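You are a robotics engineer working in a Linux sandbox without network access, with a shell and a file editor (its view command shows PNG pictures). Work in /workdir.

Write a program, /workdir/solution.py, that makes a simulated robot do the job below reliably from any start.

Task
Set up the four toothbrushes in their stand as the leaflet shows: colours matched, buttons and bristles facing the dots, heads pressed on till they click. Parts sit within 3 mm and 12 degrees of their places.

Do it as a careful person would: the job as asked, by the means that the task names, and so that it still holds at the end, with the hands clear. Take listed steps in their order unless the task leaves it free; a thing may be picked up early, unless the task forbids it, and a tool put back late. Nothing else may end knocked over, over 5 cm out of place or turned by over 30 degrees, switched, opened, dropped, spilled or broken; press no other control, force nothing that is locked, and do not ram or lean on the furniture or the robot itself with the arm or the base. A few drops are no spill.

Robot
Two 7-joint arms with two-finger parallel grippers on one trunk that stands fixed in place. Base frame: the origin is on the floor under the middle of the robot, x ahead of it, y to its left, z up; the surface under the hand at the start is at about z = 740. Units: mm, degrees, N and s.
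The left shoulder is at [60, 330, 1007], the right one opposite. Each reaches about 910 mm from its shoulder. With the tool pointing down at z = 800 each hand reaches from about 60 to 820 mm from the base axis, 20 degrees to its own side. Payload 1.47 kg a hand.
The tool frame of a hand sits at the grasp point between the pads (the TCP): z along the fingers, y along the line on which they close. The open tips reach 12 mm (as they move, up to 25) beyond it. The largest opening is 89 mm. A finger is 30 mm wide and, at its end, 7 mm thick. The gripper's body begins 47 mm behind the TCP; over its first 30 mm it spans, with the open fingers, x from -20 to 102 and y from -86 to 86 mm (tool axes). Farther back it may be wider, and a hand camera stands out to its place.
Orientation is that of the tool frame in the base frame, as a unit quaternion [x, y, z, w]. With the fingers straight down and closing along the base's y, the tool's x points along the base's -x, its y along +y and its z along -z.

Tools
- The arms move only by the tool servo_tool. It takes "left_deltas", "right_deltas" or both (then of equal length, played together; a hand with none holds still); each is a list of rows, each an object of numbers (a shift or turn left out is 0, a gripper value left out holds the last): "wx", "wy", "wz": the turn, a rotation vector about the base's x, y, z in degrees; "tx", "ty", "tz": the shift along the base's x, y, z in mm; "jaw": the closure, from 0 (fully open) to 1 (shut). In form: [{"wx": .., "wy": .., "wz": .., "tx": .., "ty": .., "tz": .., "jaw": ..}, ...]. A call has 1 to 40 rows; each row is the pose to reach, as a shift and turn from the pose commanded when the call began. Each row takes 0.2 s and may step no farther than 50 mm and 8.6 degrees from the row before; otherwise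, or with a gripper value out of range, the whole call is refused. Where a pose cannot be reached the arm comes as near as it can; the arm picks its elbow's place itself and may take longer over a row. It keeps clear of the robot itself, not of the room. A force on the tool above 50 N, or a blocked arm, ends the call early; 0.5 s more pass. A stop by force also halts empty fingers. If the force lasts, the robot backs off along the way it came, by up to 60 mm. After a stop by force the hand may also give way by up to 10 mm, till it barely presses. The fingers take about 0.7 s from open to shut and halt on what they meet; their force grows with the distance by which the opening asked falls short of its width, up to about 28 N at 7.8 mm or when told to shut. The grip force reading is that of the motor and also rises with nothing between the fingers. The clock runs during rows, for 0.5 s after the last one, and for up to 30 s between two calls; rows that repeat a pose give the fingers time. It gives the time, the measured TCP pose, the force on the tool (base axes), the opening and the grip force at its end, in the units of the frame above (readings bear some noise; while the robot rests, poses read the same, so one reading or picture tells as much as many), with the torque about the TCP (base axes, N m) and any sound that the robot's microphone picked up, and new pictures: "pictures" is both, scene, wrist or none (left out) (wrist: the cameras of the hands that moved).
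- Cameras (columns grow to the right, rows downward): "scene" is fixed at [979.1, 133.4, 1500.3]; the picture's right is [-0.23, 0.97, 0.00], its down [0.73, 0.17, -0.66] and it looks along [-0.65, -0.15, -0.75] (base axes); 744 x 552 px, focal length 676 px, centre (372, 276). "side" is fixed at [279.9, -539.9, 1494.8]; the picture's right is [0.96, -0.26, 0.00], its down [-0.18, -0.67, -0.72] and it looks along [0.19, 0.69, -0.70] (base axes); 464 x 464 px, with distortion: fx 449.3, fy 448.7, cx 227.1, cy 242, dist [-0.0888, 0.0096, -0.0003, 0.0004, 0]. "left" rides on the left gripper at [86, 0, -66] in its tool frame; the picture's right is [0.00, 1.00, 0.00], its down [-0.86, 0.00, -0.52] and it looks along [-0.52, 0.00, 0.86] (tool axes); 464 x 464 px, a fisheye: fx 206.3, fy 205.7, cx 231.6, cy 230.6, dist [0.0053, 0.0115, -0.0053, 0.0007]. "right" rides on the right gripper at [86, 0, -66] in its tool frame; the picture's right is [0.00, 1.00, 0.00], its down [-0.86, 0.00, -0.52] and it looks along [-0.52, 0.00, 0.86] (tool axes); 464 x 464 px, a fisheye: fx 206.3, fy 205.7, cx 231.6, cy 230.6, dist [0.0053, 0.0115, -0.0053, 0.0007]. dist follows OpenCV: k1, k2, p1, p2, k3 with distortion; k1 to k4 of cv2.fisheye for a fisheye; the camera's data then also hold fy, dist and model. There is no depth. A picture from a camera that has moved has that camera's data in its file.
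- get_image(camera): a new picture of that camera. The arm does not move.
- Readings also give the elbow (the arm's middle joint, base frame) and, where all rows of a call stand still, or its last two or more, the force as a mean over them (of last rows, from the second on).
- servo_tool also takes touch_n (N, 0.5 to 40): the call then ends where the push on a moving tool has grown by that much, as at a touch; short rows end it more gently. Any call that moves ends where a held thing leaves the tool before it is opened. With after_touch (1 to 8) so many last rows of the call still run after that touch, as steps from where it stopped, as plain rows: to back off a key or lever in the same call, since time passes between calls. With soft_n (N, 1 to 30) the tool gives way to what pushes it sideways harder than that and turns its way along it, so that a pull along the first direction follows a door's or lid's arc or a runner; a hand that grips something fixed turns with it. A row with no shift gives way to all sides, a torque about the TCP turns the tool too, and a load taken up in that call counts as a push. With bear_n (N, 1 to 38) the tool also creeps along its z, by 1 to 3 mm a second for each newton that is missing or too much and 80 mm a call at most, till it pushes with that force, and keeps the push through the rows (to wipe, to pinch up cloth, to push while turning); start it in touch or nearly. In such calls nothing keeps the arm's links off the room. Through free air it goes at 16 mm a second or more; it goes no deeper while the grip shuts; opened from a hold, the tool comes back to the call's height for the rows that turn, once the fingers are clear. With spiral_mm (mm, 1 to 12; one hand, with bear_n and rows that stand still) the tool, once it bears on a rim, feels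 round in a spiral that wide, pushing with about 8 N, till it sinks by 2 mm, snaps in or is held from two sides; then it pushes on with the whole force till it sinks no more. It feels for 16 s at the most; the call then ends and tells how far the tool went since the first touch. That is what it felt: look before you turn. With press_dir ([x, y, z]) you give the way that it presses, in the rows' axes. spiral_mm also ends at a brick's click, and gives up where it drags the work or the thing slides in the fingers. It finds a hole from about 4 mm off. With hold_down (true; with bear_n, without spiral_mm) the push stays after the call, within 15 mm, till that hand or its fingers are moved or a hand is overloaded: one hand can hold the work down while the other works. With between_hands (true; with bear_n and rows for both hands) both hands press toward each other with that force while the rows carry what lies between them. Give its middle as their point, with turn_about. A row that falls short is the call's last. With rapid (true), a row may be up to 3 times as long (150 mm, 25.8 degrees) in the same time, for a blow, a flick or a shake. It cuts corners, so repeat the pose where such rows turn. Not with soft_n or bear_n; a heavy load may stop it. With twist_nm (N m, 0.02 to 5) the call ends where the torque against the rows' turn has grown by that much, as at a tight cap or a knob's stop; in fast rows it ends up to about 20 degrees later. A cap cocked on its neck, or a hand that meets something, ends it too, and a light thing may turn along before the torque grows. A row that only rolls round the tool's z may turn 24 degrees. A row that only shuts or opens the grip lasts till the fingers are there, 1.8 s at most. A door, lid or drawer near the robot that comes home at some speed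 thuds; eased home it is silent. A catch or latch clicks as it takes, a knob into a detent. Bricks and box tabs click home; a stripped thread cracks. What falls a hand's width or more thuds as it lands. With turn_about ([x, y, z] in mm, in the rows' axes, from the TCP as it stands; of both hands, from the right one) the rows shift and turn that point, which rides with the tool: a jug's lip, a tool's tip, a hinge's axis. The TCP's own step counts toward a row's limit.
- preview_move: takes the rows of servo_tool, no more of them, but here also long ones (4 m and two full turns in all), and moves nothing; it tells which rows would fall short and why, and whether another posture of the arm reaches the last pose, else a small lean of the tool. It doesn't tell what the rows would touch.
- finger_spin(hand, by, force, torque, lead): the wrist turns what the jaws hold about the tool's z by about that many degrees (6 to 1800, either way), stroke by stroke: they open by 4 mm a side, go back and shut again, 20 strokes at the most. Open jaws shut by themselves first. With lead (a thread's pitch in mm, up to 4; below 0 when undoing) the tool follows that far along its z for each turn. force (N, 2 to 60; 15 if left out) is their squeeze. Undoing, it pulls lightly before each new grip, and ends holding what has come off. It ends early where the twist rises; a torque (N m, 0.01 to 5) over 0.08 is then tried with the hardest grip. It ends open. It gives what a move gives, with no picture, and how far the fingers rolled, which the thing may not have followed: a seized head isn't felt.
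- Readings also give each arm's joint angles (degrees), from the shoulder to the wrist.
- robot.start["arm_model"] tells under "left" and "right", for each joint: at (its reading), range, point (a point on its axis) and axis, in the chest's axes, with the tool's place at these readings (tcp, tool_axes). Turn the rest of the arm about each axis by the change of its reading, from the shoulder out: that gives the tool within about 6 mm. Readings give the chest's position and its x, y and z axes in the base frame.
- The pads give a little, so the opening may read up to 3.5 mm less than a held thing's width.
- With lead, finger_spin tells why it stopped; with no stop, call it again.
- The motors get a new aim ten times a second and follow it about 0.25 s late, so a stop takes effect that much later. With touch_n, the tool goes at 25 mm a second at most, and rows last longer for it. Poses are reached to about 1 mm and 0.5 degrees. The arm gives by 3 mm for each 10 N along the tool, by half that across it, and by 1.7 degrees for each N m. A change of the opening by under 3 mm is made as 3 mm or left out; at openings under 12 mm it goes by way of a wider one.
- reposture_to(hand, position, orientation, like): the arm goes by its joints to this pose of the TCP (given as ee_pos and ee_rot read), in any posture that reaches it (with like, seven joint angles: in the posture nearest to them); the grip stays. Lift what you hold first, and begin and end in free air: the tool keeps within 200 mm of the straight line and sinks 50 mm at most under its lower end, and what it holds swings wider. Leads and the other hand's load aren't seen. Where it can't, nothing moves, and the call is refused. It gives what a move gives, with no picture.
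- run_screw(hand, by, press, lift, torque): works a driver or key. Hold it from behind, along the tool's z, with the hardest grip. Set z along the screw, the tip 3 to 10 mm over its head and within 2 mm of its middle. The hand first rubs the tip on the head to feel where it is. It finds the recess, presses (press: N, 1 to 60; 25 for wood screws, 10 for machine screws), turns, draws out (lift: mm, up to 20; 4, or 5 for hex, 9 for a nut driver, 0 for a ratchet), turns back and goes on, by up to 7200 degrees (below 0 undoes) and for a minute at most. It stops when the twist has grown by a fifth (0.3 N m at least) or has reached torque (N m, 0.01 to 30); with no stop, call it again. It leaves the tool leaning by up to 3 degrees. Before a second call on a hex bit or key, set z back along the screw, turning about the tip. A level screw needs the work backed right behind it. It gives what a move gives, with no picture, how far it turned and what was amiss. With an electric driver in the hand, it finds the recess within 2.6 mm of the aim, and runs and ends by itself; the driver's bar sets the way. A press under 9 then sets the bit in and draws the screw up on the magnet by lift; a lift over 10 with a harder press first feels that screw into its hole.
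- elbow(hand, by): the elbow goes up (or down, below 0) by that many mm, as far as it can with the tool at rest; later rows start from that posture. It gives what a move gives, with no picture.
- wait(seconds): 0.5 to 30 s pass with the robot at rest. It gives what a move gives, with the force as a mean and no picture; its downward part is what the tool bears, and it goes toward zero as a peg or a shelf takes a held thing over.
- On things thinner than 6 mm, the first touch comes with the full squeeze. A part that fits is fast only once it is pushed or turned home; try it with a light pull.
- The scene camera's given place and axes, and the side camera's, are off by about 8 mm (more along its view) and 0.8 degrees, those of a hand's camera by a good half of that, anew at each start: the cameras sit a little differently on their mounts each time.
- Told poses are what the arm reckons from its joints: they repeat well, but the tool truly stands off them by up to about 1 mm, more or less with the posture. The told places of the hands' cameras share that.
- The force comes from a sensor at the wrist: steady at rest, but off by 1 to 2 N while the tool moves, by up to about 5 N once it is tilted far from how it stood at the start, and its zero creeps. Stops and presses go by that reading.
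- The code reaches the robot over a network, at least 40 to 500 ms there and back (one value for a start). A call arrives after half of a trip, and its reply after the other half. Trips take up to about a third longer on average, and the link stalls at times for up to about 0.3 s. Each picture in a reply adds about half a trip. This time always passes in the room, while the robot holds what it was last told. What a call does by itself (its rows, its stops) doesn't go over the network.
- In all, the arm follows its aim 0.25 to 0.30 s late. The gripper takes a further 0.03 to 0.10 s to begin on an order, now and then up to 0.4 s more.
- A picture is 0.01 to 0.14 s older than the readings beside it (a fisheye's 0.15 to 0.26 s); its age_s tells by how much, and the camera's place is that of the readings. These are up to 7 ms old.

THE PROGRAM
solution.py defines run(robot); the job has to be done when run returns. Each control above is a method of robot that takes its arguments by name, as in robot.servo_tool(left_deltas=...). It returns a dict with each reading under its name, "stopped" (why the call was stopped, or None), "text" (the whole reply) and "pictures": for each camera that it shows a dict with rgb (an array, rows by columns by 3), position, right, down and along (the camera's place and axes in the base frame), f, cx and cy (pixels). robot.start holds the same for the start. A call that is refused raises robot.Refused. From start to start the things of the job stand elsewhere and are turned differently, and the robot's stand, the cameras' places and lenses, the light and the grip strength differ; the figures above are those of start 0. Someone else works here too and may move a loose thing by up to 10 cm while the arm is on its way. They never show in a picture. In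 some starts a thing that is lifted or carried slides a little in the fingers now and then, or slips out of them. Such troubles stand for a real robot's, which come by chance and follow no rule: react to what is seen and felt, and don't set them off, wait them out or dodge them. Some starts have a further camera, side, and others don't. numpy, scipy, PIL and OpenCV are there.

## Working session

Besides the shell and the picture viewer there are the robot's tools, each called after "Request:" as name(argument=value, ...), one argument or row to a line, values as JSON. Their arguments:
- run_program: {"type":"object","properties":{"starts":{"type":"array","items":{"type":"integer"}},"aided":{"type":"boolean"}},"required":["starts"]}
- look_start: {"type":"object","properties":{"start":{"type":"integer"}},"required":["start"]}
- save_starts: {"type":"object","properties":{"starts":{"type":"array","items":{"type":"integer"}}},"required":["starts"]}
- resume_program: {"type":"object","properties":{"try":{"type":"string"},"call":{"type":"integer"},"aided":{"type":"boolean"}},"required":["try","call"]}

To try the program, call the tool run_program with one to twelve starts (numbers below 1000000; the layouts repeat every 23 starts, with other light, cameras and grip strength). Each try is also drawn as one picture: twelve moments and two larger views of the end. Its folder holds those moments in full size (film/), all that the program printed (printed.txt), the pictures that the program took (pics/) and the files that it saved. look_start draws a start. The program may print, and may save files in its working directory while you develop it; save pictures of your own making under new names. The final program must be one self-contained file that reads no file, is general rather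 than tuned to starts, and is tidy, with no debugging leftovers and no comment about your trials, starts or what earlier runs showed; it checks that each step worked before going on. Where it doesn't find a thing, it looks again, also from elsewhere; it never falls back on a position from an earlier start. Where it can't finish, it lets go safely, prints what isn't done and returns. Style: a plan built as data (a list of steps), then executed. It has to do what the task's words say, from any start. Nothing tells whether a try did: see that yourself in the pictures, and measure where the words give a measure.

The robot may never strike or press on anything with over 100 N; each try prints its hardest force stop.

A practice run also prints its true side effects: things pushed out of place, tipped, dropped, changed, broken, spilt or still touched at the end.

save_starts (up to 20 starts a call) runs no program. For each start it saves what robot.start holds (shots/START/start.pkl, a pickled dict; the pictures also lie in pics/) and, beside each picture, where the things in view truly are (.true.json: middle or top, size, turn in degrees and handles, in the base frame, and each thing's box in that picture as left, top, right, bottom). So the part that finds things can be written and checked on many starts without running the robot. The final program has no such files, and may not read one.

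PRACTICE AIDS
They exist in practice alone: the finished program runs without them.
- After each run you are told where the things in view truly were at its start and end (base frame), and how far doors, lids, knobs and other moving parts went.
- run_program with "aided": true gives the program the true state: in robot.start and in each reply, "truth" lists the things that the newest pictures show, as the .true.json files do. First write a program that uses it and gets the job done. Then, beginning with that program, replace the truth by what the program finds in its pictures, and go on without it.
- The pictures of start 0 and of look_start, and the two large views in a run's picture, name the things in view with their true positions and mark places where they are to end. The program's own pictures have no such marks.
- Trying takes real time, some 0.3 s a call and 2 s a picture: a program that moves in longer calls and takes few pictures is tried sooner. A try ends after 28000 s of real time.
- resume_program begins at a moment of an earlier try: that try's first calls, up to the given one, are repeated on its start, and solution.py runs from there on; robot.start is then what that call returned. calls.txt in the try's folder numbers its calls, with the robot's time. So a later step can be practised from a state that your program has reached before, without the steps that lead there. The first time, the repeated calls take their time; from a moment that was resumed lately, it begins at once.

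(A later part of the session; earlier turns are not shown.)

```bash
cd /workdir && cat src/a_geom.py src/b_shapes.py
```

```text
"""Set up four toothbrushes in their stand: handles first, then marker rings, then brush heads.

Lengths are in mm, angles in degrees, forces in N. A pose is a 4 x 4 matrix in the base frame.
A part's own frame has its origin in the middle of its foot, z along its axis and x out of its
front (button, bristles). The stand's frame lies in the middle of its top, x toward the dots.
"""
import contextlib
import functools
import itertools
from collections import namedtuple

import cv2
import numpy as np
from scipy.optimize import least_squares
from scipy.spatial.transform import Rotation


class Mishap(Exception):
    """Something has gone otherwise than planned; the step may be tried again."""


class Blocked(Mishap):
    """An arm has not got to where it was sent."""


class OutOfSight(Mishap):
    """No camera gets a view of a place."""


class Slip(Mishap):
    """A part has left the fingers, or they have caught it again somewhere else."""


# ------------------------------------------------------------------------------------ geometry

X, Y, Z = np.eye(3)
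inv, norm = np.linalg.inv, np.linalg.norm


def unit(vectors):
    return vectors / (norm(vectors, axis=-1, keepdims=True) + 1e-9)


def dot(first, second):
    return (first * second).sum(-1)


def pose(position=(0, 0, 0), rotation=np.eye(3)):
    result = np.eye(4)
    result[:3, :3], result[:3, 3] = rotation, position
    return result


def turn(vector):
    """The pose that turns by a rotation vector."""
    return pose(rotation=Rotation.from_rotvec(np.array(vector, float), degrees=True).as_matrix())


def rotvec(rotation):
    return Rotation.from_matrix(rotation[..., :3, :3].copy()).as_rotvec(degrees=True)


def apply(frame, points):
    return np.asarray(points, float) @ frame[:3, :3].T + frame[:3, 3]


def upright(position, yaw):
    return pose(position) @ turn(Z * yaw)


def yaw_of(frame):
    return np.degrees(np.arctan2(frame[1, 0] - frame[0, 1], frame[0, 0] + frame[1, 1]))


def lean_of(frame):
    return np.degrees(np.arccos(np.clip(frame[2, 2], -1, 1)))


def stands(frame):
    return lean_of(frame) < 45


def wrap(angle):
    return (angle + 180) % 360 - 180


def ramp(value, low, high):
    return np.clip((value - low) / (high - low), 0, 1)


def differ(first, second, shift, angle):
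    """Whether two poses lie farther apart than a shift or a turn."""
    return norm(first[:3, 3] - second[:3, 3]) > shift or norm(rotvec(inv(first) @ second)) > angle
# -------------------------------------------------------------------------------- the products

COLOURS = ('blue', 'pink', 'green', 'yellow')
# hue, tolerance of the hue, and the saturations over which a pixel comes to count
HUES = dict(blue=(215, 20, .28, .48), pink=(335, 28, .14, .28), green=(132, 28, .15, .38),
            yellow=(52, 19, .42, .60), teal=(183, 17, .15, .42))
COLOURED, WHITE, GREY, UNSURE = range(4)

STAND_SIZE = (68, 208, 36)
SLOTS = (-78, -26, 26, 78)                  # along the stand's y
DOTS = np.array([(20, y, 0) for y in SLOTS], float)
HOLES = np.array([(-6, y, 0) for y in SLOTS], float)
DOT_RADIUS, HOLE_DEPTH, BOARD_HEIGHT = 6.75, 26, 12
HOLE_PLAY = 13                              # how far a handle can turn either way in its oval hole
SHOULDER, COLLAR_TOP, SHAFT_TOP, RING_HEIGHT, HEAD_HEIGHT = 104, 112, 132, 8, 75

# A convex piece of a shape; one with a facing sits on the side of the body that faces that way.
Piece = namedtuple('Piece', 'label points facing', defaults=[None])


def oval(z, half_y, half_x=None, count=24):
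    angle = np.arange(count) * 2 * np.pi / count
    return np.c_[(half_x or half_y) * np.cos(angle), half_y * np.sin(angle), np.full(count, z)]


def lathe(label, profile, flat=1.0):
    ovals = [oval(z, radius, radius * flat) for z, radius in profile]
    return [Piece(label, np.vstack(pair)) for pair in zip(ovals, ovals[1:])]


def box(xs, ys, zs):
    return np.array(list(itertools.product(xs, ys, zs)), float)


def outline(pieces):
    return np.vstack([piece.points for piece in pieces])


def along_x(xs, y, z, half_y, half_z, count=10):
    """An oval rod that points out of the front."""
    rim = oval(0, half_y, half_z, count)[:, [2, 1, 0]]
    return np.vstack([rim + (x, y, z) for x in xs])


STAND_TOP = ([Piece(GREY, oval(0, 15.5, 12.5) + hole) for hole in HOLES]
             + [Piece(COLOURED, oval(0, DOT_RADIUS) + mark) for mark in DOTS])
STAND_BLOCKS = [box((-34, 34), (y - 26, y + 26), (-36, 0)) for y in SLOTS]
STAND_BALLS = np.array([(x, y, z, 4) for x, y, z in box(np.linspace(-30, 30, 6), np.linspace(-100, 100, 18), (-4, -24))
                        if z == -4 or abs(x) == 30 or abs(y) == 100])
HANDLE_PROFILE = [(0, 12.8), (26, 12.8), (50, 13.7), (72, 13.8), (90, 13.2), (100, 12.5), (104.5, 11)]
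BUTTON = np.array([12.5, 0, 75])
HANDLE_TOP = (lathe(WHITE, [(104.5, 5.8), (COLLAR_TOP, 5.8)]) + lathe(GREY, [(COLLAR_TOP, 2.4), (SHAFT_TOP, 2.4)])
              + [Piece(WHITE, along_x((11, BUTTON[0]), 0, BUTTON[2], 5.4, 7.5, 16), X)])
HANDLE = lathe(COLOURED, HANDLE_PROFILE, .81) + HANDLE_TOP
RING = [Piece(COLOURED, np.vstack([oval(0, 8.7), oval(RING_HEIGHT, 8.7)])),
        Piece(UNSURE, oval(RING_HEIGHT, 5.5), Z), Piece(UNSURE, oval(0, 5.5), -Z)]
SEATED_HANDLE = HANDLE[1:]
RINGED_HANDLE = (SEATED_HANDLE[:-3] + lathe(COLOURED, [(SHOULDER, 8.7), (COLLAR_TOP, 8.7)])
                 + [Piece(WHITE, oval(COLLAR_TOP, 5.8))] + HANDLE_TOP[1:])
TUFTS, TUFT_ROWS = np.array([6.6, 0, 64.3]), 2.7 * np.arange(-3, 4)
HEAD = (lathe(WHITE, [(0, 6.85), (21.6, 6.85), (39, 3.5), (52, 3.5)])
        + [Piece(WHITE, np.vstack([box((-2, 2.3), (-5.3, 5.3), (54, 73)), box((-2, 2.3), (-3.3, 3.3), (52, 75))]))]
        + [Piece(COLOURED if abs(row) < 3 else WHITE, along_x((2.3, 11), column, TUFTS[2] + row, 1, 1, 8), X)
           for row in TUFT_ROWS for column in (-3.1, 0, 3.1)]
        + [Piece(GREY, box((2.3, 10.8), groove, TUFTS[2] + np.clip((row - 1.35, row + 1.35), -9, 9)), X)
           for row in TUFT_ROWS for groove in ((-2.05, -1.05), (1.05, 2.05))])


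def on_axis(heights):
    return np.outer(heights, Z)


def ovals(heights, radius):
    return np.vstack([oval(z, radius, count=8) for z in heights])


def lying_on(keys, slants, rolls=(0,)):
    """The attitudes of a lying part with one of its key points at the origin; unrolled, its front is up."""
    return [turn(Y * (slant - 90)) @ turn(Z * roll) @ pose(-key) for key in keys for slant in slants for roll in rolls]


SPINS = np.arange(0, 360, 15)               # of a grasp about a part's axis; at 0 the camera is in front


class Part:
    """A part, where it is and how far it has got. The subclasses describe the kinds.

    pieces, body, balls      its shape for drawing, the same without its front, and for keeping clear
    middle, front            the height of its middle, and the point that tells its front
    key, spot, depth         a well coloured point, the radius of its spot and how deep the colour is
    inside, outside          points with and without its colour
    lying, radius            how it may lie once it has fallen, and how high its axis is then
    bed_slant                how steeply it is let go where it can't be stood up
    peg, perch               balls for the peg on which it is supplied, and its foot's height on that
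    opening, width, release  the gap of the fingers to take it, round it and to leave it
    edges, edge_rise         heights at which the fingers may end, and the rise for each degree of tilt
    waists, bites            where the fingers may cross it as it lies, and how far beyond its axis they end
    span                     up to what height it is thick enough to be held
    spin_costs, turning      how bad each spin of the grasp is, and to bring it to its seat turned wrongly
    rise                     how far over a grasp the hand is clear of it
    play_in_hand             how far it is likely to have shifted and turned in the fingers
    seat                     the height of its foot over the stand's top, once in place
    lead, rim                how far over the seat it hangs free, and where it may catch
    play                     how far off the middle it still goes on
    push, stops              the force to push it on with; how far over the seat it is let go or may stop
    """
    keyed, edge_rise, peg, perch, bed_slant, depth, stages = True, 0, (), 0, 0, 1, (3, 2, 2, 1, 0)
    least_match, push, stops = .42, 7, (0,)

    def __init__(self, colour):
        self.colour, self.feature = colour, bristled if colour == 'teal' else tinted(colour, depth=self.depth)
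        self.pose, self.last_seen = None, np.array([550., 0, 0])
        self.slot, self.done = None, set()
        self.sure = False                   # whether its pose is good enough to take it
        self.sought = False                 # whether it has been searched for since it was last in doubt
        self.strayed = False                # whether it has ever been searched for
        self.views = []                     # those in which it was examined as it lies now
        self.failed = []                    # tool poses at which it could not be taken

    @property
    def gap(self):
        """The gap of the fingers to take it; a stray part may lie close to other things."""
        return self.release if self.strayed else self.opening

    def front_in(self, frame, views):
        """Whether the front of the part at a pose would be in sight in any of the views."""
        return self.keyed and any(unit(apply(inv(frame), view.camera[:3, 3]) - self.front)[0] > .3
                                  and view.sample(view.free(), apply(frame, [self.front])) > .9 for view in views)

    def shows(self, found, views):
        """Whether a fit from close by has found the part."""
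        return found.match > self.least_match

    def freedom(self, frame, shift, views):
        """How far a pose may be off if its place is good to a shift, and the pivot that this is about.

        It takes several views to tell the height and the slant of a part that lies on something.
        """
        spin, askew = 6 * self.front_in(frame, views), self.strayed and len(views) > 2
        if stands(frame):
            lean = 8 if askew and lean_of(frame) > 1 else .5 * (self.slot is not None)
            return np.array((shift, shift, 4 if askew else .7, lean, lean, spin)), pose(Z * self.middle * askew)
        upward = np.degrees(np.arctan2(frame[2, 1], frame[2, 0]))
        return (np.array((4 if askew else .7, shift, 1.5 * shift, 2 * shift, 8 if askew else 2, spin)),
                upright(Z * self.middle, upward))

    def end_for_end(self, frame):
        return frame @ pose(Z * 2 * self.middle) @ turn(X * 180)

    def lowest(self, frame):
        return apply(frame, outline(self.pieces))[:, 2].min()

    def doubt(self):
        """It has to be looked for; till then the hands keep clear of where it was."""
        if self.pose is not None:
            self.last_seen = apply(self.pose, Z * self.middle)
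        self.sure, self.sought, self.views, self.slot, self.done = False, False, [], None, set()

    def lose(self):
        self.doubt()
        self.pose = None

    def __str__(self):
        return f'{self.colour} {type(self).__name__.lower()}'


class Handle(Part):
    pieces, body, middle, key, spot = HANDLE, lathe(COLOURED, HANDLE_PROFILE, .95) + HANDLE_TOP[:2], 52, 50 * Z, 12
    balls = np.array([(0, 0, z, 14) for z in range(12, 100, 10)] + [(0, 0, 106, 8), (0, 0, 119, 4), (0, 0, 128, 4)])
    inside, outside = on_axis(range(8, 100, 12)), [ovals((20, 50, 80), 26), on_axis((-12, 122))]
    lying, radius = lying_on(on_axis(range(10, 100, 8)), (0, -14, 14, -28, 28)), 11
    opening, width, release, edges, edge_rise, rise = 50, 27, 39, (87,), .1, 62
    waists, bites, span = range(4, 101, 12), (8.5, 4), 100
    spin_costs, turning = np.where(SPINS % 90, np.inf, .3 * (SPINS > 0)), np.inf
    play_in_hand = (1, 0, 1, 0, 0, 0)
    seat, lead, rim, play = -HOLE_DEPTH, HOLE_DEPTH, HOLE_DEPTH, 1.5
    front = BUTTON


class Ring(Part):
    pieces, body, middle, key, spot, depth = RING, RING, 4, 5 * Z, 13, .8
    balls = np.array([(0, 0, 4, 9.5)])
    inside, outside = ovals((3, 7), 7.3), [ovals((4,), 17), on_axis((25, 35, 45))]
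    lying, radius, bed_slant = lying_on([4 * Z], (0, 50)), 8.7, 50
    peg, perch = [(0, 0, 4, 7.5), (0, 0, 9, 5)], 8
    opening, width, release, edges, edge_rise, rise, keyed = 35, 17.3, 27, (1, 2.2, 3.4), 1 / 16, 58, False
    waists, bites, span = (-5, 0, 4, 8, 13), (6.5, 3.5), RING_HEIGHT
    spin_costs, turning = 0. * SPINS, 0
    play_in_hand = (1, .4, .4, 0, 0, 0)
    seat, lead, rim, play = SHOULDER - HOLE_DEPTH, SHAFT_TOP - SHOULDER, RING_HEIGHT, 1.1


class Head(Part):
    pieces, body, middle, key, spot, depth = HEAD, HEAD[:3], 30, TUFTS, 6, .45
    balls = np.array([(0, 0, z, 7) for z in (6, 15, 24)] + [(0, 0, z, 5) for z in (33, 41, 49)]
                     + [(4, 0, z, 9) for z in (59, 68)])
    inside, outside = box((4, 9), (-2.5, 2.5), (62, 66)), [ovals((64,), 22)]
    lying, radius = lying_on([TUFTS], (0, -10, 10, -25), (0, -50, 50, -100, 100)), 6.85
    peg = [(0, 0, 4, 3), (0, 0, 10, 3)]
    opening, width, release, edges, rise = 35, 13.7, 30, (9, 13, 16), 80
    waists, bites, span, turning = (-4, 6, 16, 26), (5, 3.2), 21.6, 30
    spin_costs = np.interp(abs(wrap(SPINS)), (15, 30, 45, 135, 150, 180), (0, .5, 8, 8, 1.5, 1))  # bristles off the pads
    play_in_hand = (1, .4, .4, .7, 1, 1.5)
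    seat, lead, rim, play = COLLAR_TOP - HOLE_DEPTH, SHAFT_TOP - COLLAR_TOP, SHAFT_TOP - COLLAR_TOP, .7
    twists = 0                              # how often it has been turned on its shaft
    least_match, stages, push, stops, front = .3, (0, 0, 0, 0), 16, (8, 13.5), TUFTS

    def shows(self, found, views):
        return found.sharp > .4 and (found.match > .2 or not self.front_in(found.pose, views))
```

```bash
cd /workdir && cat dev/fallplan.py && cat dev/sv.py && cat dev/h8.py && cat dev/lib.py | head -60
```

```text
# offline: random falls, can the planner get the part back?  usage: kind n [seed]
exec(open('dev/h8.py').read().split("if __name__")[0])
K=dict(handle=Handle,ring=Ring,head=Head)[sys.argv[1]]; rng=np.random.default_rng(int(sys.argv[3]) if sys.argv[3:] else 0)
SIDE=sys.argv[4:]
from collections import Counter
C=Counter(); ims=[]
for n in range(int(sys.argv[2])):
    s=int(rng.integers(23)); job=world(s); sc=job.scene; steps=[st for st in make_plan(sc) if st.action=='put']
    k=[i for i,st in enumerate(steps) if st.kind is K][rng.integers(4)]
    for st in steps[:k+1]:
        p=[p for p in sc.parts if type(p) is st.kind and p.slot is None and (st.kind is Head or p.colour==sc.colours[st.slot])]; p=p[rng.integers(len(p))]
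        if st is not steps[k]: p.pose=sc.seat(p,st.slot); p.slot=st.slot
    bt=[t for t in layout(s) if 'board' in t['name']] ; B=tpose(bt[0]) if bt else None
    a,b=p.pose[:3,3],sc.seat(p,st.slot)[:3,3]; p.pose=None; others=sc.room().balls; p.strayed=True
    while True:
        c=a+(b-a)*rng.uniform(0,1)+rng.normal(0,55 if K is Handle else 30,3); c[2]=752
        att=pose() if K is Ring and not SIDE else pose(Z*p.radius)@lying_on([Z*p.middle],[0],[rng.choice((0,180)) if K is Handle else rng.uniform(-100,100)])[0]
        F=upright(c,rng.uniform(0,360))@att; own=placed(F,p.balls)
        if B is not None:
            on=(abs(apply(inv(B),own[:,:3])[:,:2])<(140,250)).all(1)
            if not on.any():
                if c[0]<B[0,3] and abs(apply(inv(B),c)[1])<250: continue
                F[2,3]-=12
            elif on.mean()<.6: continue
        if own[:,0].max()>sc.far+35: continue
        if (norm(own[:,None,:3]-others[:,:3],axis=-1)-own[:,None,3]-others[:,3]).min()>-1 and not (abs(apply(inv(sc.stand),own[:,:3])[:,:2])<(34,104)).all(1).any(): break
    p.pose=F; chain=[]; F0=F; t0=time.time()
    for _ in range(7):
        g=job.choose(p,st.slot)
        if np.isinf(g.cost) and chain.count('drag')<2 and (dr:=best_drag(p,job.arms,sc.room_round(p))):
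            chain.append('drag'); p.pose=dr[2]@inv(dr[1])@p.pose; continue
        if np.isinf(g.cost) and 'later' not in chain:
            chain.append('later')
            for s2 in steps:
                if s2.slot!=st.slot and not sc.in_slot(s2.slot,s2.kind) and K is Head and s2.kind is Head:
                    s2,st=sorted((s2,st),key=steps.index); q=[q for q in sc.parts if type(q) is Head and q.slot is None and q is not p][0]; q.pose=sc.seat(q,s2.slot); q.slot=s2.slot
                elif s2.slot!=st.slot and not sc.in_slot(s2.slot,s2.kind):
                    q=min([q for q in sc.parts if type(q) is s2.kind and q.slot is None and q is not p and (s2.kind is Head or q.colour==sc.colours[s2.slot])],key=lambda q:norm((q.pose-p.pose)[:2,3]))
                    q.pose=sc.seat(q,s2.slot); q.slot=s2.slot
            continue
        chain.append('none' if np.isinf(g.cost) else 'seat' if g.final else 'rest' if stands(g.goal) else 'bed')
        if chain[-1] in('none','seat'): break
        p.pose=g.goal if not stands(g.goal) else upright((*g.goal[:2,3],752),yaw_of(g.goal))
    chain[-1]+='(no take)'*all(np.isinf(c.min()) for c in job.ways_to_take(p).values())
    C[' '.join(chain)]+=1
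    if chain[-1]!='seat':
        I=np.full((220,320,3),255,np.uint8); P=lambda p:(int(160-p[1]/2),int(400-p[0]/2))
        for b in sc.room(p).balls: cv2.circle(I,P(b),int(b[3]/2),(200,0,0))
        for b in placed(F0,p.balls): cv2.circle(I,P(b),int(b[3]/2),(0,160,0))
        for b in placed(p.pose,p.balls): cv2.circle(I,P(b),int(b[3]/2),(0,0,160))
        ims.append(label(I,f'{n} s{s} '+' '.join(chain)))
print(sys.argv[1],dict(C),time.time()-t0)
if ims: sheet(ims[:12],4,f'/workdir/v/{sys.argv[1]}.png')
# offline: survey part finding vs truth. usage: sv.py kinds run...
exec(open('/workdir/dev/lib.py').read())
sys.path.insert(0,'/workdir/dev'); from layouts import layout
def survey_inputs(R):
    f=[f for f in R.fits if f['who']=='measure_stand'][0]
    idx=[i for i in range(f['call']) if R.L[i][1].get('pictures')][1:]
    views=[R.view(i) for i in idx]
    T={}
    for w,o in R.L[:f['call']]:
        for t in o.get('truth') or []: T[(t['name'],tuple(t['centre']))]=t
    T=list(T.values())
    st=f['fit'][0]; cols=search_stand(views[-5:],ZONE,st[2,3])[1]
    return views,Scene(st,cols),T
def err(p,T):
    w=type(p).__name__.lower()
    c=[t for t in T if w in t['name'] and (w=='head' or p.colour in t['name'])]
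    t=min(c,key=lambda t:norm(np.array(t['centre'][:2])-p.pose[:2,3]))
    return norm(np.array(t['centre'][:2])-p.pose[:2,3]),wrap(yaw_of(p.pose)-t['yaw']+90)*p.keyed,t
if __name__=='__main__':
  for run in sys.argv[2:]:
    R=Run(run); views,sc,T=survey_inputs(R); out=''; t0=time.time()
    FS=[]; _id=identify
    def identify(*a): f=_id(*a); FS.append(f); return f
    for p in sc.parts:
        if type(p).__name__[:2] not in sys.argv[1]:
            w=type(p).__name__.lower(); c=[t for t in T if w in t['name'] and (w=='head' or p.colour in t['name'])]
            if w!='head': p.pose=tpose(c[0])
            continue
        n=len(FS)
        if sc.find(p,views,ZONE,[(sc.board+p.perch+p.key[2],[pose(-p.key)])],4):
            d,a,t=err(p,T); out+=" | %.1f %.0f s%.2f"%(d,a,FS[-1].sharp)+('!' if d>3.5 or abs(a)>20 else '')+'+'*(len(FS)-n-1)
        else: out+=' | LOST '+' '.join('m%.2f'%f.match for f in FS[n:])
    identify=_id
    print(R.name,out,'%.0fs'%(time.time()-t0),flush=True)
# offline: grasp choice + viewpoints for all layouts, from the true places
exec(open('dev/lib.py').read())
sys.path.insert(0,'dev'); from layouts import layout
class Rb: pass
def world(s):
    r=Rb(); r.start=pickle.load(open(f'shots/{s}/start.pkl','rb')); job=Job(r); L=layout(s)
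    sc=job.scene=Scene(tpose([t for t in L if 'stand' in t['name']][0],788),list(COLOURS))
    for t in L:
        for w,K in(('handle',Handle),('ring',Ring),('head',Head)):
            if w in t['name']:
                p=[p for p in sc.parts if type(p) is K and p.pose is None and (K is Head or p.colour==t['name'].split()[0])][0]; p.pose=tpose(t); p.sure=True
    sc.find=lambda *a:0; sc.find_supplied([]); return job
def vp(job,p,ah,up):
    pt=apply(p.pose,p.front); side=ah*p.pose[:3,0]+up*Z; o=[(*a.viewpoint(pt,side,job.room()),a) for a in job.arms]; T,c,a=min(o,key=lambda x:x[1]+.7*(x[2] is not job.arm))
    if T is None: return '[none]'
    s=unit(apply(inv(p.pose),(T@a.eye.mount)[:3,3])-p.front); return f"[{a.side[0]}{np.degrees(np.arctan2(s[1],s[0])):.0f},{np.degrees(np.arcsin(s[2])):.0f}{'' if s[0]>.45 else '!!'},{norm((T@a.eye.mount)[:3,3]-pt):.0f}]"
if __name__=='__main__':
  for s in map(int,sys.argv[1:]) if sys.argv[1:] else range(23):
    job=world(s); sc=job.scene; out=f'{s}:'
    for st in make_plan(sc):
        if st.action=='put':
            p=job.pick_part(st); out+=' '+((vp(job,p,115,95) if p.keyed else '')); g=job.choose(p,st.slot); job.arm=g.arm
            out+=f"{g.arm.side[0]}{SPINS[g.spin]}/{180-lean_of(g.tool):.0f}"+('' if g.final else 'RELAY')+(f'!{g.cost:.0f}' if g.cost>12 else '')
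            p.pose=sc.seat(p,st.slot); p.slot=st.slot
        elif st.action=='face': out+=vp(job,p,58,54)
    print(out)
import pickle,glob,sys,time,os
for _f in sorted(glob.glob('/workdir/src/[a-z]_*.py')): exec(compile(open(_f).read(),_f,'exec'),globals())
np.set_printoptions(precision=2,suppress=True,linewidth=200)
def load(run):
    d=glob.glob(f'/workdir/runs/{run}')[0]
    L=pickle.load(open(d+'/log.pkl','rb'))
    st=pickle.load(open(d+'/start.pkl','rb')) if os.path.exists(d+'/start.pkl') else pickle.load(open('/workdir/shots/0/start.pkl','rb'))
    return st,L
def tpose(t,z=None):
    return upright([*t['centre'][:2],t['foot_top_z'][0] if z is None else z],t['yaw']-90)
def overlay(view,pieces,frame,sc=5,margin=10,hiding=(),size=None):
    p=Patch(view,pieces,frame,tinted("blue"),lambda v:hiding,margin)
    if p.free.size==0: return np.zeros((size or 50,size or 50,3),np.uint8)
    I=cv2.resize(np.clip(np.sqrt(p.light*300),0,255)**.8*255**.2,None,fx=sc,fy=sc,interpolation=cv2.INTER_CUBIC); I=np.clip(I,0,255).astype(np.uint8)
    sh=cv2.resize(p.draw(pieces,frame,.3),None,fx=sc,fy=sc,interpolation=cv2.INTER_CUBIC).argmax(-1).astype(np.uint8)
    e=(sh!=np.roll(sh,1,0))|(sh!=np.roll(sh,1,1)); yy,xx=np.indices(e.shape); e&=((xx//2+yy//2)%2==0)
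    I[e]=(255,0,0); f=cv2.resize(p.free,None,fx=sc,fy=sc,interpolation=0); I[(f==0)&((xx+yy)%9==0)]=(0,120,255)
    if size:
        k=size/max(I.shape[:2]); I=cv2.resize(I,None,fx=k,fy=k,interpolation=cv2.INTER_AREA if k<1 else cv2.INTER_CUBIC)
    return I
def sheet(ims,cols,out='/workdir/v/a.png'):
    rows=[]
    for i in range(0,len(ims),cols):
        r=ims[i:i+cols]; h=max(a.shape[0] for a in r); rows.append(np.hstack([np.pad(a,((0,h-a.shape[0]+2),(0,2),(0,0))) for a in r]))
    w=max(r.shape[1] for r in rows); cv2.imwrite(out,np.vstack([np.pad(r,((0,0),(0,w-r.shape[1]),(0,0))) for r in rows])[...,::-1])

import json
def png_view(run,name,gap=88.8,eye=None):
    side=name.split('_')[1]; j=json.load(open(f'/workdir/runs/{run}/pics/{name}.json')); st=pickle.load(open(f'/workdir/runs/{run}/start.pkl','rb'))
    pic=dict(j); pic['rgb']=cv2.imread(f'/workdir/runs/{run}/pics/{name}.png')[...,::-1].copy(); e=eye or Eye(st,side)
    T=pose(pic['position'],told_axes(pic))@inv(e.told)
    return View({'pictures':{side:pic},side+'_ee_pos':T[:3,3],side+'_finger_gap':gap},e)

class Run:
    """a traced run: views by log index, fits"""
    def __init__(s,run):
        s.dir=glob.glob(f'/workdir/runs/{run}')[0]; s.name=os.path.basename(s.dir); s.st,s.L=load(run); s.D=pickle.load(open(s.dir+'/fits.pkl','rb')); s.fits=s.D['fits']
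        s.eyes={}
        for side,(m,g) in s.D['eyes'].items():
            e=Eye(s.st,side); e.mount=m; e.gain=g; s.eyes[side]=e
    def view(s,i,side=None):
        o=s.L[i][1]; side=side or list(o['pictures'])[0]; return View(o,s.eyes[side])
    def inputs(s,f):
        views=[s.view(i,side) for i,side in zip(f['views'],f['side'])]
        hid={id(v):[np.float64(b) for b in h] for v,h in zip(views,f['hiding'])}
        return views,(lambda v:hid.get(id(v),[]))
    def truth(s,f,i=None):
        n=f['name']; word='stand' if 'STAND' in n else f"{f['colour']} toothbrush" if 'HANDLE' in n else f"{f['colour']} marker" if 'RING' in n else 'head'
        T=[t for t in s.L[f['call']-1 if i is None else i][1].get('truth',[]) if word in t['name']]
        p=apply(f['fit'][0],Z*(66 if 'HANDLE' in n else 37 if 'HEAD' in n else 0))
        return min(T,key=lambda t:norm(np.array(t['centre'])-p)) if T else None
def feat(f):
    n=f['name']; return printed(*COLOURS) if 'STAND' in n else (Handle if 'HANDLE' in n else Ring if 'RING' in n else Head)(f['colour']).feature
def label(I,text):
    I=I.copy(); cv2.putText(I,text,(2,12),0,.42,(0,0,0),3); cv2.putText(I,text,(2,12),0,.42,(255,255,0),1); return I
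```

```bash
cd /workdir && cat src/c_vision.py src/d_search.py src/e_calib.py
```

```text
# ------------------------------------------------------------------------------------- pictures

FULL_GAP = 88.9


def tip_reach(gap):
    """How far the fingertips stand beyond the TCP at an opening."""
    return np.sqrt(55 ** 2 - (35.5 - (FULL_GAP - gap) / 2) ** 2) - 30


def gripper_boxes(gap):
    """The gripper as boxes (low corner, high corner) in the tool frame: the fingers, the room
    between them and, with a margin, the body."""
    half, tip = gap / 2, tip_reach(gap)
    finger = [((-15, half, tip - 12), (15, half + 7.8, tip)),
              ((-15, half, tip - 40), (15, half + 13.6, tip - 12)),
              ((-16, half + 3, tip - 52), (16, half + 23, tip - 36)),
              ((-17, min(half + 3, 12), -75), (17, half + 34, tip - 52))]
    mirrored = [((a[0], -b[1], a[2]), (b[0], -a[1], b[2])) for a, b in finger]
    between = [((-15, -half, -47), (15, half, tip))]
    body = [((-17, -half - 52, -75), (17, half + 52, -40)), ((-22, -54, -75), (38, 54, -47)),
            ((-42, -64, -250), (42, 64, -75)), ((-66, -24, -140), (-40, 24, -82)), ((38, -20, -100), (110, 20, -47))]
    return np.vstack([finger, mirrored, between, np.add(body, [[-3], [3]])])


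def tool_pose(reading, side):
    return pose(reading[side + '_ee_pos'], Rotation.from_quat(reading[side + '_ee_rot']).as_matrix())


def told_axes(picture):
    u, _, v = np.linalg.svd(np.c_[picture['right'], picture['down'], picture['along']])
    return u @ v


class Eye:
    """What is known of a hand's camera: its pose on the tool and its colour cast."""

    def __init__(self, start, side):
        picture = start['pictures'][side]
        self.side = side
        self.told = inv(tool_pose(start, side)) @ pose(picture['position'], told_axes(picture))
        self.mount = self.told.copy()
        self.gain = np.ones(3, np.float32)


class View:
    """One picture of a hand's fisheye camera."""

    def __init__(self, reading, eye):
        self.held = []                      # the outline of what the hand holds
        self.eye, self.picture = eye, reading['pictures'][eye.side]
        self.tool = pose(reading[eye.side + '_ee_pos'], told_axes(self.picture) @ eye.told[:3, :3].T)
        self.gap = reading[eye.side + '_finger_gap']
        self.size = self.picture['rgb'].shape[1::-1]

    @property
    def camera(self):
        return self.tool @ self.eye.mount

    @property
    def rgb(self):
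        return self.picture['rgb'] * self.eye.gain

    def project(self, points):
        camera, lens = self.camera, self.picture
        q = (np.asarray(points, float) - camera[:3, 3]) @ camera[:3, :3]
        radius = np.hypot(q[..., 0], q[..., 1]) + 1e-9
        angle = np.minimum(np.arctan2(radius, q[..., 2]), 1.5)
        scale = angle * np.polyval([*lens['dist'][::-1], 1], angle ** 2) / radius
        return q[..., :2] * scale[..., None] * (lens['f'], lens['fy']) + (lens['cx'], lens['cy'])

    def sample(self, image, points):
        """The image's values at points in the room; 0 outside the picture."""
        uv = self.project(points).astype(np.float32)
        flat = uv.reshape(-1, 2)
        flat = np.vstack([flat, np.zeros((-len(flat) % 256, 2), np.float32)]).reshape(-1, 256, 2)
        values = cv2.remap(image, flat, None, cv2.INTER_LINEAR).reshape(-1, *image.shape[2:])
        return values[:uv.size // 2].reshape(uv.shape[:-1] + image.shape[2:])

    def shade(self, mask, points):
        """Mark the outline of a convex body in a mask; its edges bend with the lens."""
        pairs = (points[:, None, None] + (points[None, :, None] - points[:, None, None])
                 * np.array([0, .25, .5])[:, None]).reshape(-1, 3) if len(points) < 12 else points
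        cv2.fillConvexPoly(mask, cv2.convexHull(np.round(self.project(pairs)).astype(np.int32)), 1)

    def free(self, hiding=()):
        """1 where the picture shows the room, 0 on the gripper, the rim and the hiding bodies."""
        mask = np.ones(self.size[::-1], np.uint8)
        cv2.circle(mask, (round(self.picture['cx']), round(self.picture['cy'])), min(self.size) // 2 - 6, 0, -1)
        mask[int(self.project(apply(self.tool, (38, 0, -45)))[1]):] = 1
        for low, high in gripper_boxes(self.gap)[:8]:
            self.shade(mask, apply(self.tool, box(*zip(low, high))))
        for points in hiding:
            self.shade(mask, points)
        return 1 - cv2.dilate(mask, np.ones((3, 3), np.uint8)).astype(np.float32)


def blur(image, sigma):
    return cv2.GaussianBlur(image, (0, 0), sigma)


def tinted(*colours, depth=1.0, slack=1.0):
    """A feature: how surely each pixel has one of the colours, from 0 to 1."""
    def feature(rgb):
        hue, saturation, value = cv2.split(cv2.cvtColor(blur(rgb, .6) / 255, cv2.COLOR_RGB2HSV))
        return np.max([ramp(abs(wrap(hue - centre)) / slack, width, .6 * width) * ramp(saturation / depth, low, high)
                       for centre, width, low, high in map(HUES.get, colours)], 0) * ramp(value, .05, .12)
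    return feature


def printed(*colours):
    """A feature for marks printed on white: their colours against the lightest that is near."""
    tint = tinted(*colours, depth=.55, slack=1.8)
    return lambda rgb: tint(255 * rgb / (cv2.dilate(blur(rgb, 1), np.ones((25, 25), np.uint8)) + 5))


def bristled(rgb):
    """A feature: the teal of the tufts, judged against the whitest that is near."""
    white = blur(rgb * (rgb.min(-1, keepdims=True) / 255 + .05) ** 8, 4) + 1e-12
    return tinted('teal', depth=.45, slack=1.3)(rgb * white.mean(-1, keepdims=True) / white)


def pale(rgb):
    """A feature: how far each pixel stands out white from what lies round it."""
    least = np.clip(rgb.min(-1), 0, 255).astype(np.uint8)
    return ramp(blur(least.astype(np.float32), .7) / (cv2.medianBlur(least, 51) + 5.), 1, 1.25)


# ------------------------------------------------------------- fitting a shape to the pictures

FINE = 5                                    # drawing resolution, in steps per pixel
Fit = namedtuple('Fit', 'pose spread match sharp')


class Patch:
    """The part of a view round a shape, and how a drawing of the shape compares with it."""

    def __init__(self, view, pieces, frame, feature, hiding, margin):
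        self.view = view
        uv = view.project(apply(frame, outline(pieces)))
        self.low = np.clip(np.floor(uv.min(0)) - margin, 0, view.size).astype(int)
        high = np.clip(np.ceil(uv.max(0)) + margin, 0, view.size).astype(int)
        window = np.s_[self.low[1]:high[1], self.low[0]:high[0]]
        rgb = view.rgb[window]
        self.free = view.free(hiding(view))[window] if hiding else np.ones(rgb.shape[:2], np.float32)
        self.light = rgb ** 2 / 300
        self.usable = self.free.sum() > 200 and min(self.free.shape) > 8
        if self.usable:
            self.colour = feature(rgb)
        self.pixels_per_mm = view.picture['f'] / norm(view.camera[:3, 3] - apply(frame, pieces[-1].points[0]))
        self.order = self.back_to_front(pieces, frame)

    def back_to_front(self, pieces, frame):
        sights = apply(inv(frame), self.view.camera[:3, 3]) - [piece.points.mean(0) for piece in pieces]
        facing = [0 if piece.facing is None else np.sign(sight @ piece.facing - .02)
                  for piece, sight in zip(pieces, unit(sights))]
        return np.lexsort((-norm(sights, axis=1), facing))

    def draw(self, pieces, frame, sigma):
        """The share of each label in each pixel, the background last."""
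        height, width = self.free.shape
        canvas = np.zeros((height * FINE, width * FINE, 4), np.uint8)
        uv = self.view.project(apply(frame, outline(pieces)))
        uv = np.round(((uv - self.low + .5) * FINE - .5) * 16).astype(np.int32)
        outlines = np.split(uv, np.cumsum([len(piece.points) for piece in pieces]))
        for index in self.order:
            ink = [255 * (label == pieces[index].label) for label in range(4)]
            cv2.fillConvexPoly(canvas, cv2.convexHull(outlines[index]), ink, shift=4)
        share = blur(cv2.resize(canvas, (width, height), interpolation=cv2.INTER_AREA) / np.float32(255), sigma)
        return np.dstack([share, 1 - share.sum(-1)])

    def compare(self, share, coarse):
        """Each label's local colour, the picture, and the weight of each pixel."""
        sigma = max(coarse, .01)
        weight = self.free * ramp(share[..., UNSURE], .25, .02)
        rgb = blur(self.light, sigma)
        colours = np.zeros(share.shape + (4,), np.float32)
        for label in range(5):
            pure = (weight * share[..., label] ** 4)[..., None]
            mean = (pure * rgb).sum((0, 1)) / (pure.sum() + 1e-6)
            local = blur(np.dstack([pure * rgb, pure]), 2 + coarse)
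            colours[..., label, :3] = (local[..., :3] + 1e-3 * mean) / (local[..., 3:] + 1e-3)
        vivid = 250 if coarse else 0
        colours[..., COLOURED, 3] = vivid
        seen = np.dstack([rgb, vivid * blur(self.colour, sigma)])
        expected = np.einsum('hwl,hwlc->hwc', share, colours)
        contrast = 2 * np.einsum('hwl,hwl->hw', share, ((colours - expected[:, :, None]) ** 2).sum(-1))
        contrast /= 1.02 - (share ** 2).sum(-1)
        error = seen - expected
        noise = 3 + .4 * expected[..., :3].sum(-1) + .015 * contrast + (.1 if coarse else .6) * (error ** 2).sum(-1)
        return colours, error, weight / noise / 12

    def equations(self, drawing, steps, coarse):
        """Normal equations for the unknowns of drawing(change) -> (pieces, frame)."""
        coarse, steps = coarse * self.pixels_per_mm, steps * (1 + coarse)
        sigma = np.hypot(.75, coarse)
        colours, error, weight = self.compare(self.draw(*drawing(0 * steps), sigma), coarse)
        slopes = []
        for step in np.diag(steps):
            change = self.draw(*drawing(step), sigma) - self.draw(*drawing(-step), sigma)
            slopes.append(np.einsum('hwl,hwlc->hwc', change, colours).ravel() / (2 * step.sum()))
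        slopes = np.array(slopes)
        weighted = slopes * np.repeat(weight.ravel(), 4)
        return weighted @ slopes.T, weighted @ error.ravel()

    def misfit(self, pieces, frame):
        """How much of the picture a drawing leaves unexplained."""
        self.order = self.back_to_front(pieces, frame)
        error = self.compare(self.draw(pieces, frame, .9), .5)[1]
        return (self.free * np.log1p((error ** 2).sum(-1) / 1500)).sum()

    def agreement(self, pieces, frame):
        """Counts of pixels, each with its total: coloured as drawn, coloured just outside the
        drawing, and along the outline with the step in brightness that the drawing has."""
        share = self.draw(pieces, frame, .75)
        weight = self.free * (1 - share[..., UNSURE])
        inside = weight * share[..., COLOURED] ** 2
        fringe = weight * (blur(share[..., COLOURED], 2.5) > .1) * (share[..., COLOURED] < .1)
        drawn, seen = np.gradient(share[..., -1]), np.gradient(np.log(blur(self.light, .5) + 10), axis=(0, 1))
        edge = weight * np.hypot(*drawn)
        across = norm(drawn[0][..., None] * seen[0] + drawn[1][..., None] * seen[1], axis=-1) / (np.hypot(*drawn) + 1e-6)
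        sharp = ramp(across / (np.hypot(*norm(seen, axis=-1)) + .04), .4, .7)
        return [((total * hit).sum(), total.sum()) for total, hit in
                ((inside, self.colour), (fringe, self.colour), (edge, sharp))]


def fit(pieces, feature, guess, views, doubt, hiding=lambda view: (), stages=(2, 2, 1, .5, 0, 0, 0, 0), pivot=pose()):
    """The pose near a guess at which a drawing of the pieces best explains the views.

    doubt gives the guess's uncertainty as three shifts and three turns of the frame pivot, which
    rides on the shape; what has 0 stays fixed. stages are the blurs, in mm, to work through.
    match tells how well the colours agree and sharp how much of the outline shows, up to 1.
    """
    doubt = np.array(doubt, float)
    loose = doubt > 0

    def moved(values):
        change = np.zeros(6)
        change[loose] = values
        return guess @ pivot @ pose(change[:3]) @ turn(change[3:]) @ inv(pivot)

    patches = [Patch(view, pieces, guess, feature, hiding, 10 + 5 * stages[0]) for view in views]
    patches = [patch for patch in patches if patch.usable]
    extent = np.abs(apply(inv(pivot), outline(pieces))).max(0)
    levers = np.array([max(extent[1:]), max(extent[::2]), max(extent[:2])])
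    steps = np.r_[.4, .4, .4, np.degrees(.5 / levers)][loose]
    values = np.zeros(loose.sum())
    for coarse in stages:
        information, pull = np.diag(doubt[loose] ** -2), -values / doubt[loose] ** 2
        for patch in patches:
            more = patch.equations(lambda step: (pieces, moved(values + step)), steps, coarse)
            information, pull = information + more[0], pull + more[1]
        values = values + 1.3 * np.linalg.solve(information, pull)
    spread = np.zeros(6)
    spread[loose] = np.sqrt(np.diag(inv(information)))
    hits, totals = sum((np.array(patch.agreement(pieces, moved(values))) for patch in patches), np.zeros((3, 2))).T
    coloured, spill, sharp = hits / (totals + 5)
    return Fit(moved(values), spread, coloured - spill, sharp)


def merit(found):
    return found.sharp + found.match / 2


def fit_body(part, guess, views, shift, hiding):
    """A part's pose from one that may be off by a shift, leaving its spin aside."""
    doubt, pivot = part.freedom(guess, shift, [])
    return fit(part.body, part.feature, guess, views, doubt, hiding, part.stages, pivot).pose


def fit_part(part, guess, views, shift, hiding):
    """A part's fit from a pose that is nearly right."""
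    doubt, pivot = part.freedom(guess, shift, views)
    return fit(part.pieces, part.feature, guess, views, doubt, hiding, (1.5, 1, .5, 0, 0, 0), pivot)


def best_spin(part, frame, views, hiding):
    """A part's pose, spun about its axis to where a drawing of it best explains the views."""
    patches = [Patch(view, part.pieces, frame, part.feature, hiding, 24) for view in views]
    return min((frame @ turn(Z * spin) for spin in SPINS),
               key=lambda spun: sum(patch.misfit(part.pieces, spun) for patch in patches if patch.usable))


def round_tufts(head, guess, views, hiding):
    """A standing head's pose from where its tufts are; its pale stem may be on any side of them."""
    fits = [fit(HEAD, head.feature, guess @ pose(TUFTS) @ turn(Z * spin) @ pose(-TUFTS), views,
                (2, 2, 0, 0, 0, 20), hiding, (1, 0, 0, 0, 0), pose(TUFTS)) for spin in range(0, 360, 40)]
    return max(fits, key=merit).pose
# ------------------------------------------------------------------- searching the work surface

class Evidence:
    """How strongly a set of views, taken together, shows a feature at points in the room."""

    def __init__(self, views, feature, hiding=lambda view: ()):
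        self.layers = []
        for view in views:
            free = view.free(hiding(view))
            self.layers.append((view, np.dstack([feature(view.rgb) * free, free]).astype(np.float32)))

    def at(self, points):
        total = sum(view.sample(layer, points) for view, layer in self.layers)
        return total[..., 0] / np.maximum(total[..., 1], min(2, len(self.layers)))

    def on(self, frames, probes):
        """The feature at the probe points of each of many frames."""
        return self.at(np.einsum('nij,pj->npi', frames[:, :3, :3], probes) + frames[:, None, :3, 3])


def level_grid(zone, height, step):
    xs, ys = np.meshgrid(np.arange(*zone[0], step), np.arange(*zone[1], step))
    return np.dstack([xs, ys, np.full(xs.shape, height)])


def spots(evidence, zone, height, radius, count):
    """The places on a level where the feature makes a spot of about that radius."""
    grid = level_grid(zone, height, 2)
    value = evidence.at(grid)
    value = blur(value, radius / 4) - blur(value, radius)
    peaks = (value >= cv2.dilate(value, np.ones((7, 7), np.uint8))) & (value > .02)
    return grid[peaks][np.argsort(-value[peaks])[:count]]


def spread_round(points, attitudes, step):
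    """Frames at each point, in each attitude, turned about the vertical in steps."""
    turned = np.array([turn(Z * yaw) @ attitude for yaw in range(0, 360, step) for attitude in attitudes])
    frames = np.tile(turned, (len(points), 1, 1))
    frames[:, :3, 3] += np.repeat(points, len(turned), 0)
    return frames


def search_stand(views, zone, height, hiding=lambda view: (), colours=None):
    """The stand's rough pose and the colours of its dots, or None unless enough dots show.

    All four are needed to read the colours, three if those are known.
    """
    tints = [Evidence(views, printed(colour), hiding) for colour in COLOURS]
    seeds = np.vstack([spots(tint, zone, height, 7, 10) for tint in tints[:3]])
    if not len(seeds):
        return None
    frames = spread_round(seeds, [pose(-mark) for mark in DOTS], 2)
    around = (DOTS[:, None] + [(0, 14, 0), (0, -14, 0), (-11, 0, 0)]).reshape(-1, 3)
    votes = np.array([tint.on(frames, DOTS) - tint.on(frames, around).reshape(-1, 4, 3).mean(-1) for tint in tints])
    orders = np.array([[*map(COLOURS.index, colours)]] if colours else [*itertools.permutations(range(4))])
    votes = votes.transpose(1, 0, 2)[:, orders, range(4)]
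    light = Evidence(views, lambda rgb: rgb.min(-1))
    between = light.on(frames, (HOLES[1:] + HOLES[:-1]) / 2).mean(1) + 1
    holes = ramp(light.on(frames, HOLES) / between[:, None], .95, .75).mean(1)
    score = votes.mean(-1) + .5 * holes[:, None]
    best, order = np.unravel_index(score.argmax(), score.shape)
    if (votes[best, order] > .2).sum() < (3 if colours else 4) or score.max() < (.55 if colours else .7):
        return None
    return frames[best], [COLOURS[index] for index in orders[order]]


def candidates(part, views, zone, places, hiding):
    """Likely poses of a part, best first. places lists heights, each with the attitudes about it."""
    tint = Evidence(views, part.feature, hiding)
    white = Evidence(views, pale, hiding) if isinstance(part, Head) else None
    found = []
    for height, attitudes in places:
        for seed in spots(tint, zone, height, part.spot, 12 if len(attitudes) == 1 else 5):
            frames = spread_round(seed[None], attitudes, 6)
            score = tint.on(frames, part.inside).mean(1) - np.max([tint.on(frames, p).mean(1) for p in part.outside], 0)
            if white:
                body = white.on(frames, on_axis(range(4, 75, 6))).mean(1) - white.on(frames, ovals((10, 40), 16)).mean(1)
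                score = np.sqrt(max(score.max(), 0)) * (.5 + body)
            found.append((score.max(), frames[score.argmax()]))
    kept = []
    for score, frame in sorted(found, key=lambda item: -item[0]):
        if score > .1 and all(norm((apply(frame, part.key) - apply(other, part.key)) * (1, 1, 3)) > 15
                              or abs(frame[:3, 2] @ other[:3, 2]) < .85 for other in kept):
            kept.append(frame)
    return kept


def best_views(frame, part, views, hiding, count=3):
    """The views that show the most of a part at a pose, and the largest."""
    points, coloured = apply(frame, part.balls[:, :3]), apply(frame, part.inside)

    def worth(view):
        shown = view.sample(view.free(hiding(view)), points).mean()
        colour = view.sample(part.feature(view.rgb).astype(np.float32), coloured).mean()
        return shown * (.3 + colour) / norm(view.camera[:3, 3] - points.mean(0))
    return sorted(views, key=worth)[-count:]


def identify(part, guess, views, hiding):
    """A part's fit from a rough place and any spin."""
    views = best_views(guess, part, views, hiding, 10)
    if isinstance(part, Head) and stands(guess):
        frame = round_tufts(part, guess, views[-4:], hiding)
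    else:
        frame = fit_body(part, guess, views[-3:], 3, hiding)
        frame = best_spin(part, frame, views, hiding) if part.keyed else frame
    views = views[-3:] + [view for view in views[:-3] if part.front_in(frame, [view])][-2:]
    return fit_part(part, frame, views, 1.5, hiding)
# ------------------------------------------------------------------ calibrating a hand's camera

def dot_sightings(view, stand, colours):
    """Where a view shows the middles of the dots: (colour, pixel) pairs."""
    sightings = []
    for mark, colour in zip(DOTS, colours):
        guess = stand @ pose(mark)
        if view.sample(view.free(), apply(guess, oval(0, 11))).min() > .9:
            found = fit([Piece(COLOURED, oval(0, DOT_RADIUS))], printed(colour),
                        guess, [view], (5, 5, 0, 0, 0, 0))
            if found.match > .5:
                sightings.append((colour, view.project(found.pose[:3, 3])))
    return sightings


def finger_sightings(view):
    """Where a view shows the two fingertips: (point in the room, pixel) pairs."""
    def dark(rgb):
        value = blur(rgb.max(-1), .6)
        return ramp(value / np.percentile(value, 85), .6, .35)

    sightings = []
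    for side in (1, -1):
        finger = [Piece(COLOURED, box((-30, 0), (2.2 * side, 7.75 * side), (-36, 0))),
                  Piece(COLOURED, box((-29.4, -.6), (0, 3 * side), (-36, -1.65))),
                  Piece(COLOURED, box((-24.15, -5.85), (7 * side, 13.6 * side), (-36, -12))),
                  Piece(UNSURE, box((0, 1), (-14 * side, 24 * side), (-50, -23)), X),
                  Piece(UNSURE, box((-31, 0), (-side, 20 * side), (-50, -32)), X)]
        tip = view.tool @ pose((15, side * view.gap / 2, tip_reach(view.gap)))
        found = fit(finger, dark, tip, [view], (0, 6, 8, 0, 0, 0), hiding=None, stages=(4, 4, 3, 2, 1, .5, 0, 0, 0))
        if found.match > .7:
            sightings.append((tip[:3, 3], view.project(found.pose[:3, 3])))
    return sightings


def calibrate(eye, views, stand, colours, zone):
    """Find the camera's pose on the tool and its colour cast from views of the stand's dots.

    Gives the stand's pose, or None if the views don't agree on it.
    """
    def errors(values):
        eye.mount = eye.told @ pose(values[:3]) @ turn(values[3:6])
        place = stand @ upright(values[6:9], values[9])
        misses = [(view.project(apply(place, mark)) - pixel) / .4 for view, mark, pixel in dots]
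        misses += [(view.project(tip) - pixel) / .3 for view, tip, pixel in tips]
        return np.r_[np.ravel(misses), values[:3] / 6, values[3:6], values[6:] / 30]

    values = np.zeros(10)
    rough = [search_stand([view], zone, stand[2, 3]) for view in views]
    for _ in range(2):
        tips = [(view, *sighting) for view in views for sighting in finger_sightings(view)]
        dots = [(view, DOTS[colours.index(colour)], pixel) for view, found in zip(views, rough) if found
                for colour, pixel in dot_sightings(view, *found)]
        values = least_squares(errors, values, loss='soft_l1').x
        misses = abs(errors(values))
        rough = [(stand @ upright(values[6:9], values[9]), colours)] * len(views)
    if len(dots) < 12 or len(tips) < 4 or np.median(misses) > 1:
        return None
    stand = rough[0][0]
    white = np.median([view.sample(view.rgb, apply(stand, mark - 14 * X + 20 * Y)) for view, mark, _ in dots], 0)
    eye.gain *= white.mean() / white
    return stand
```

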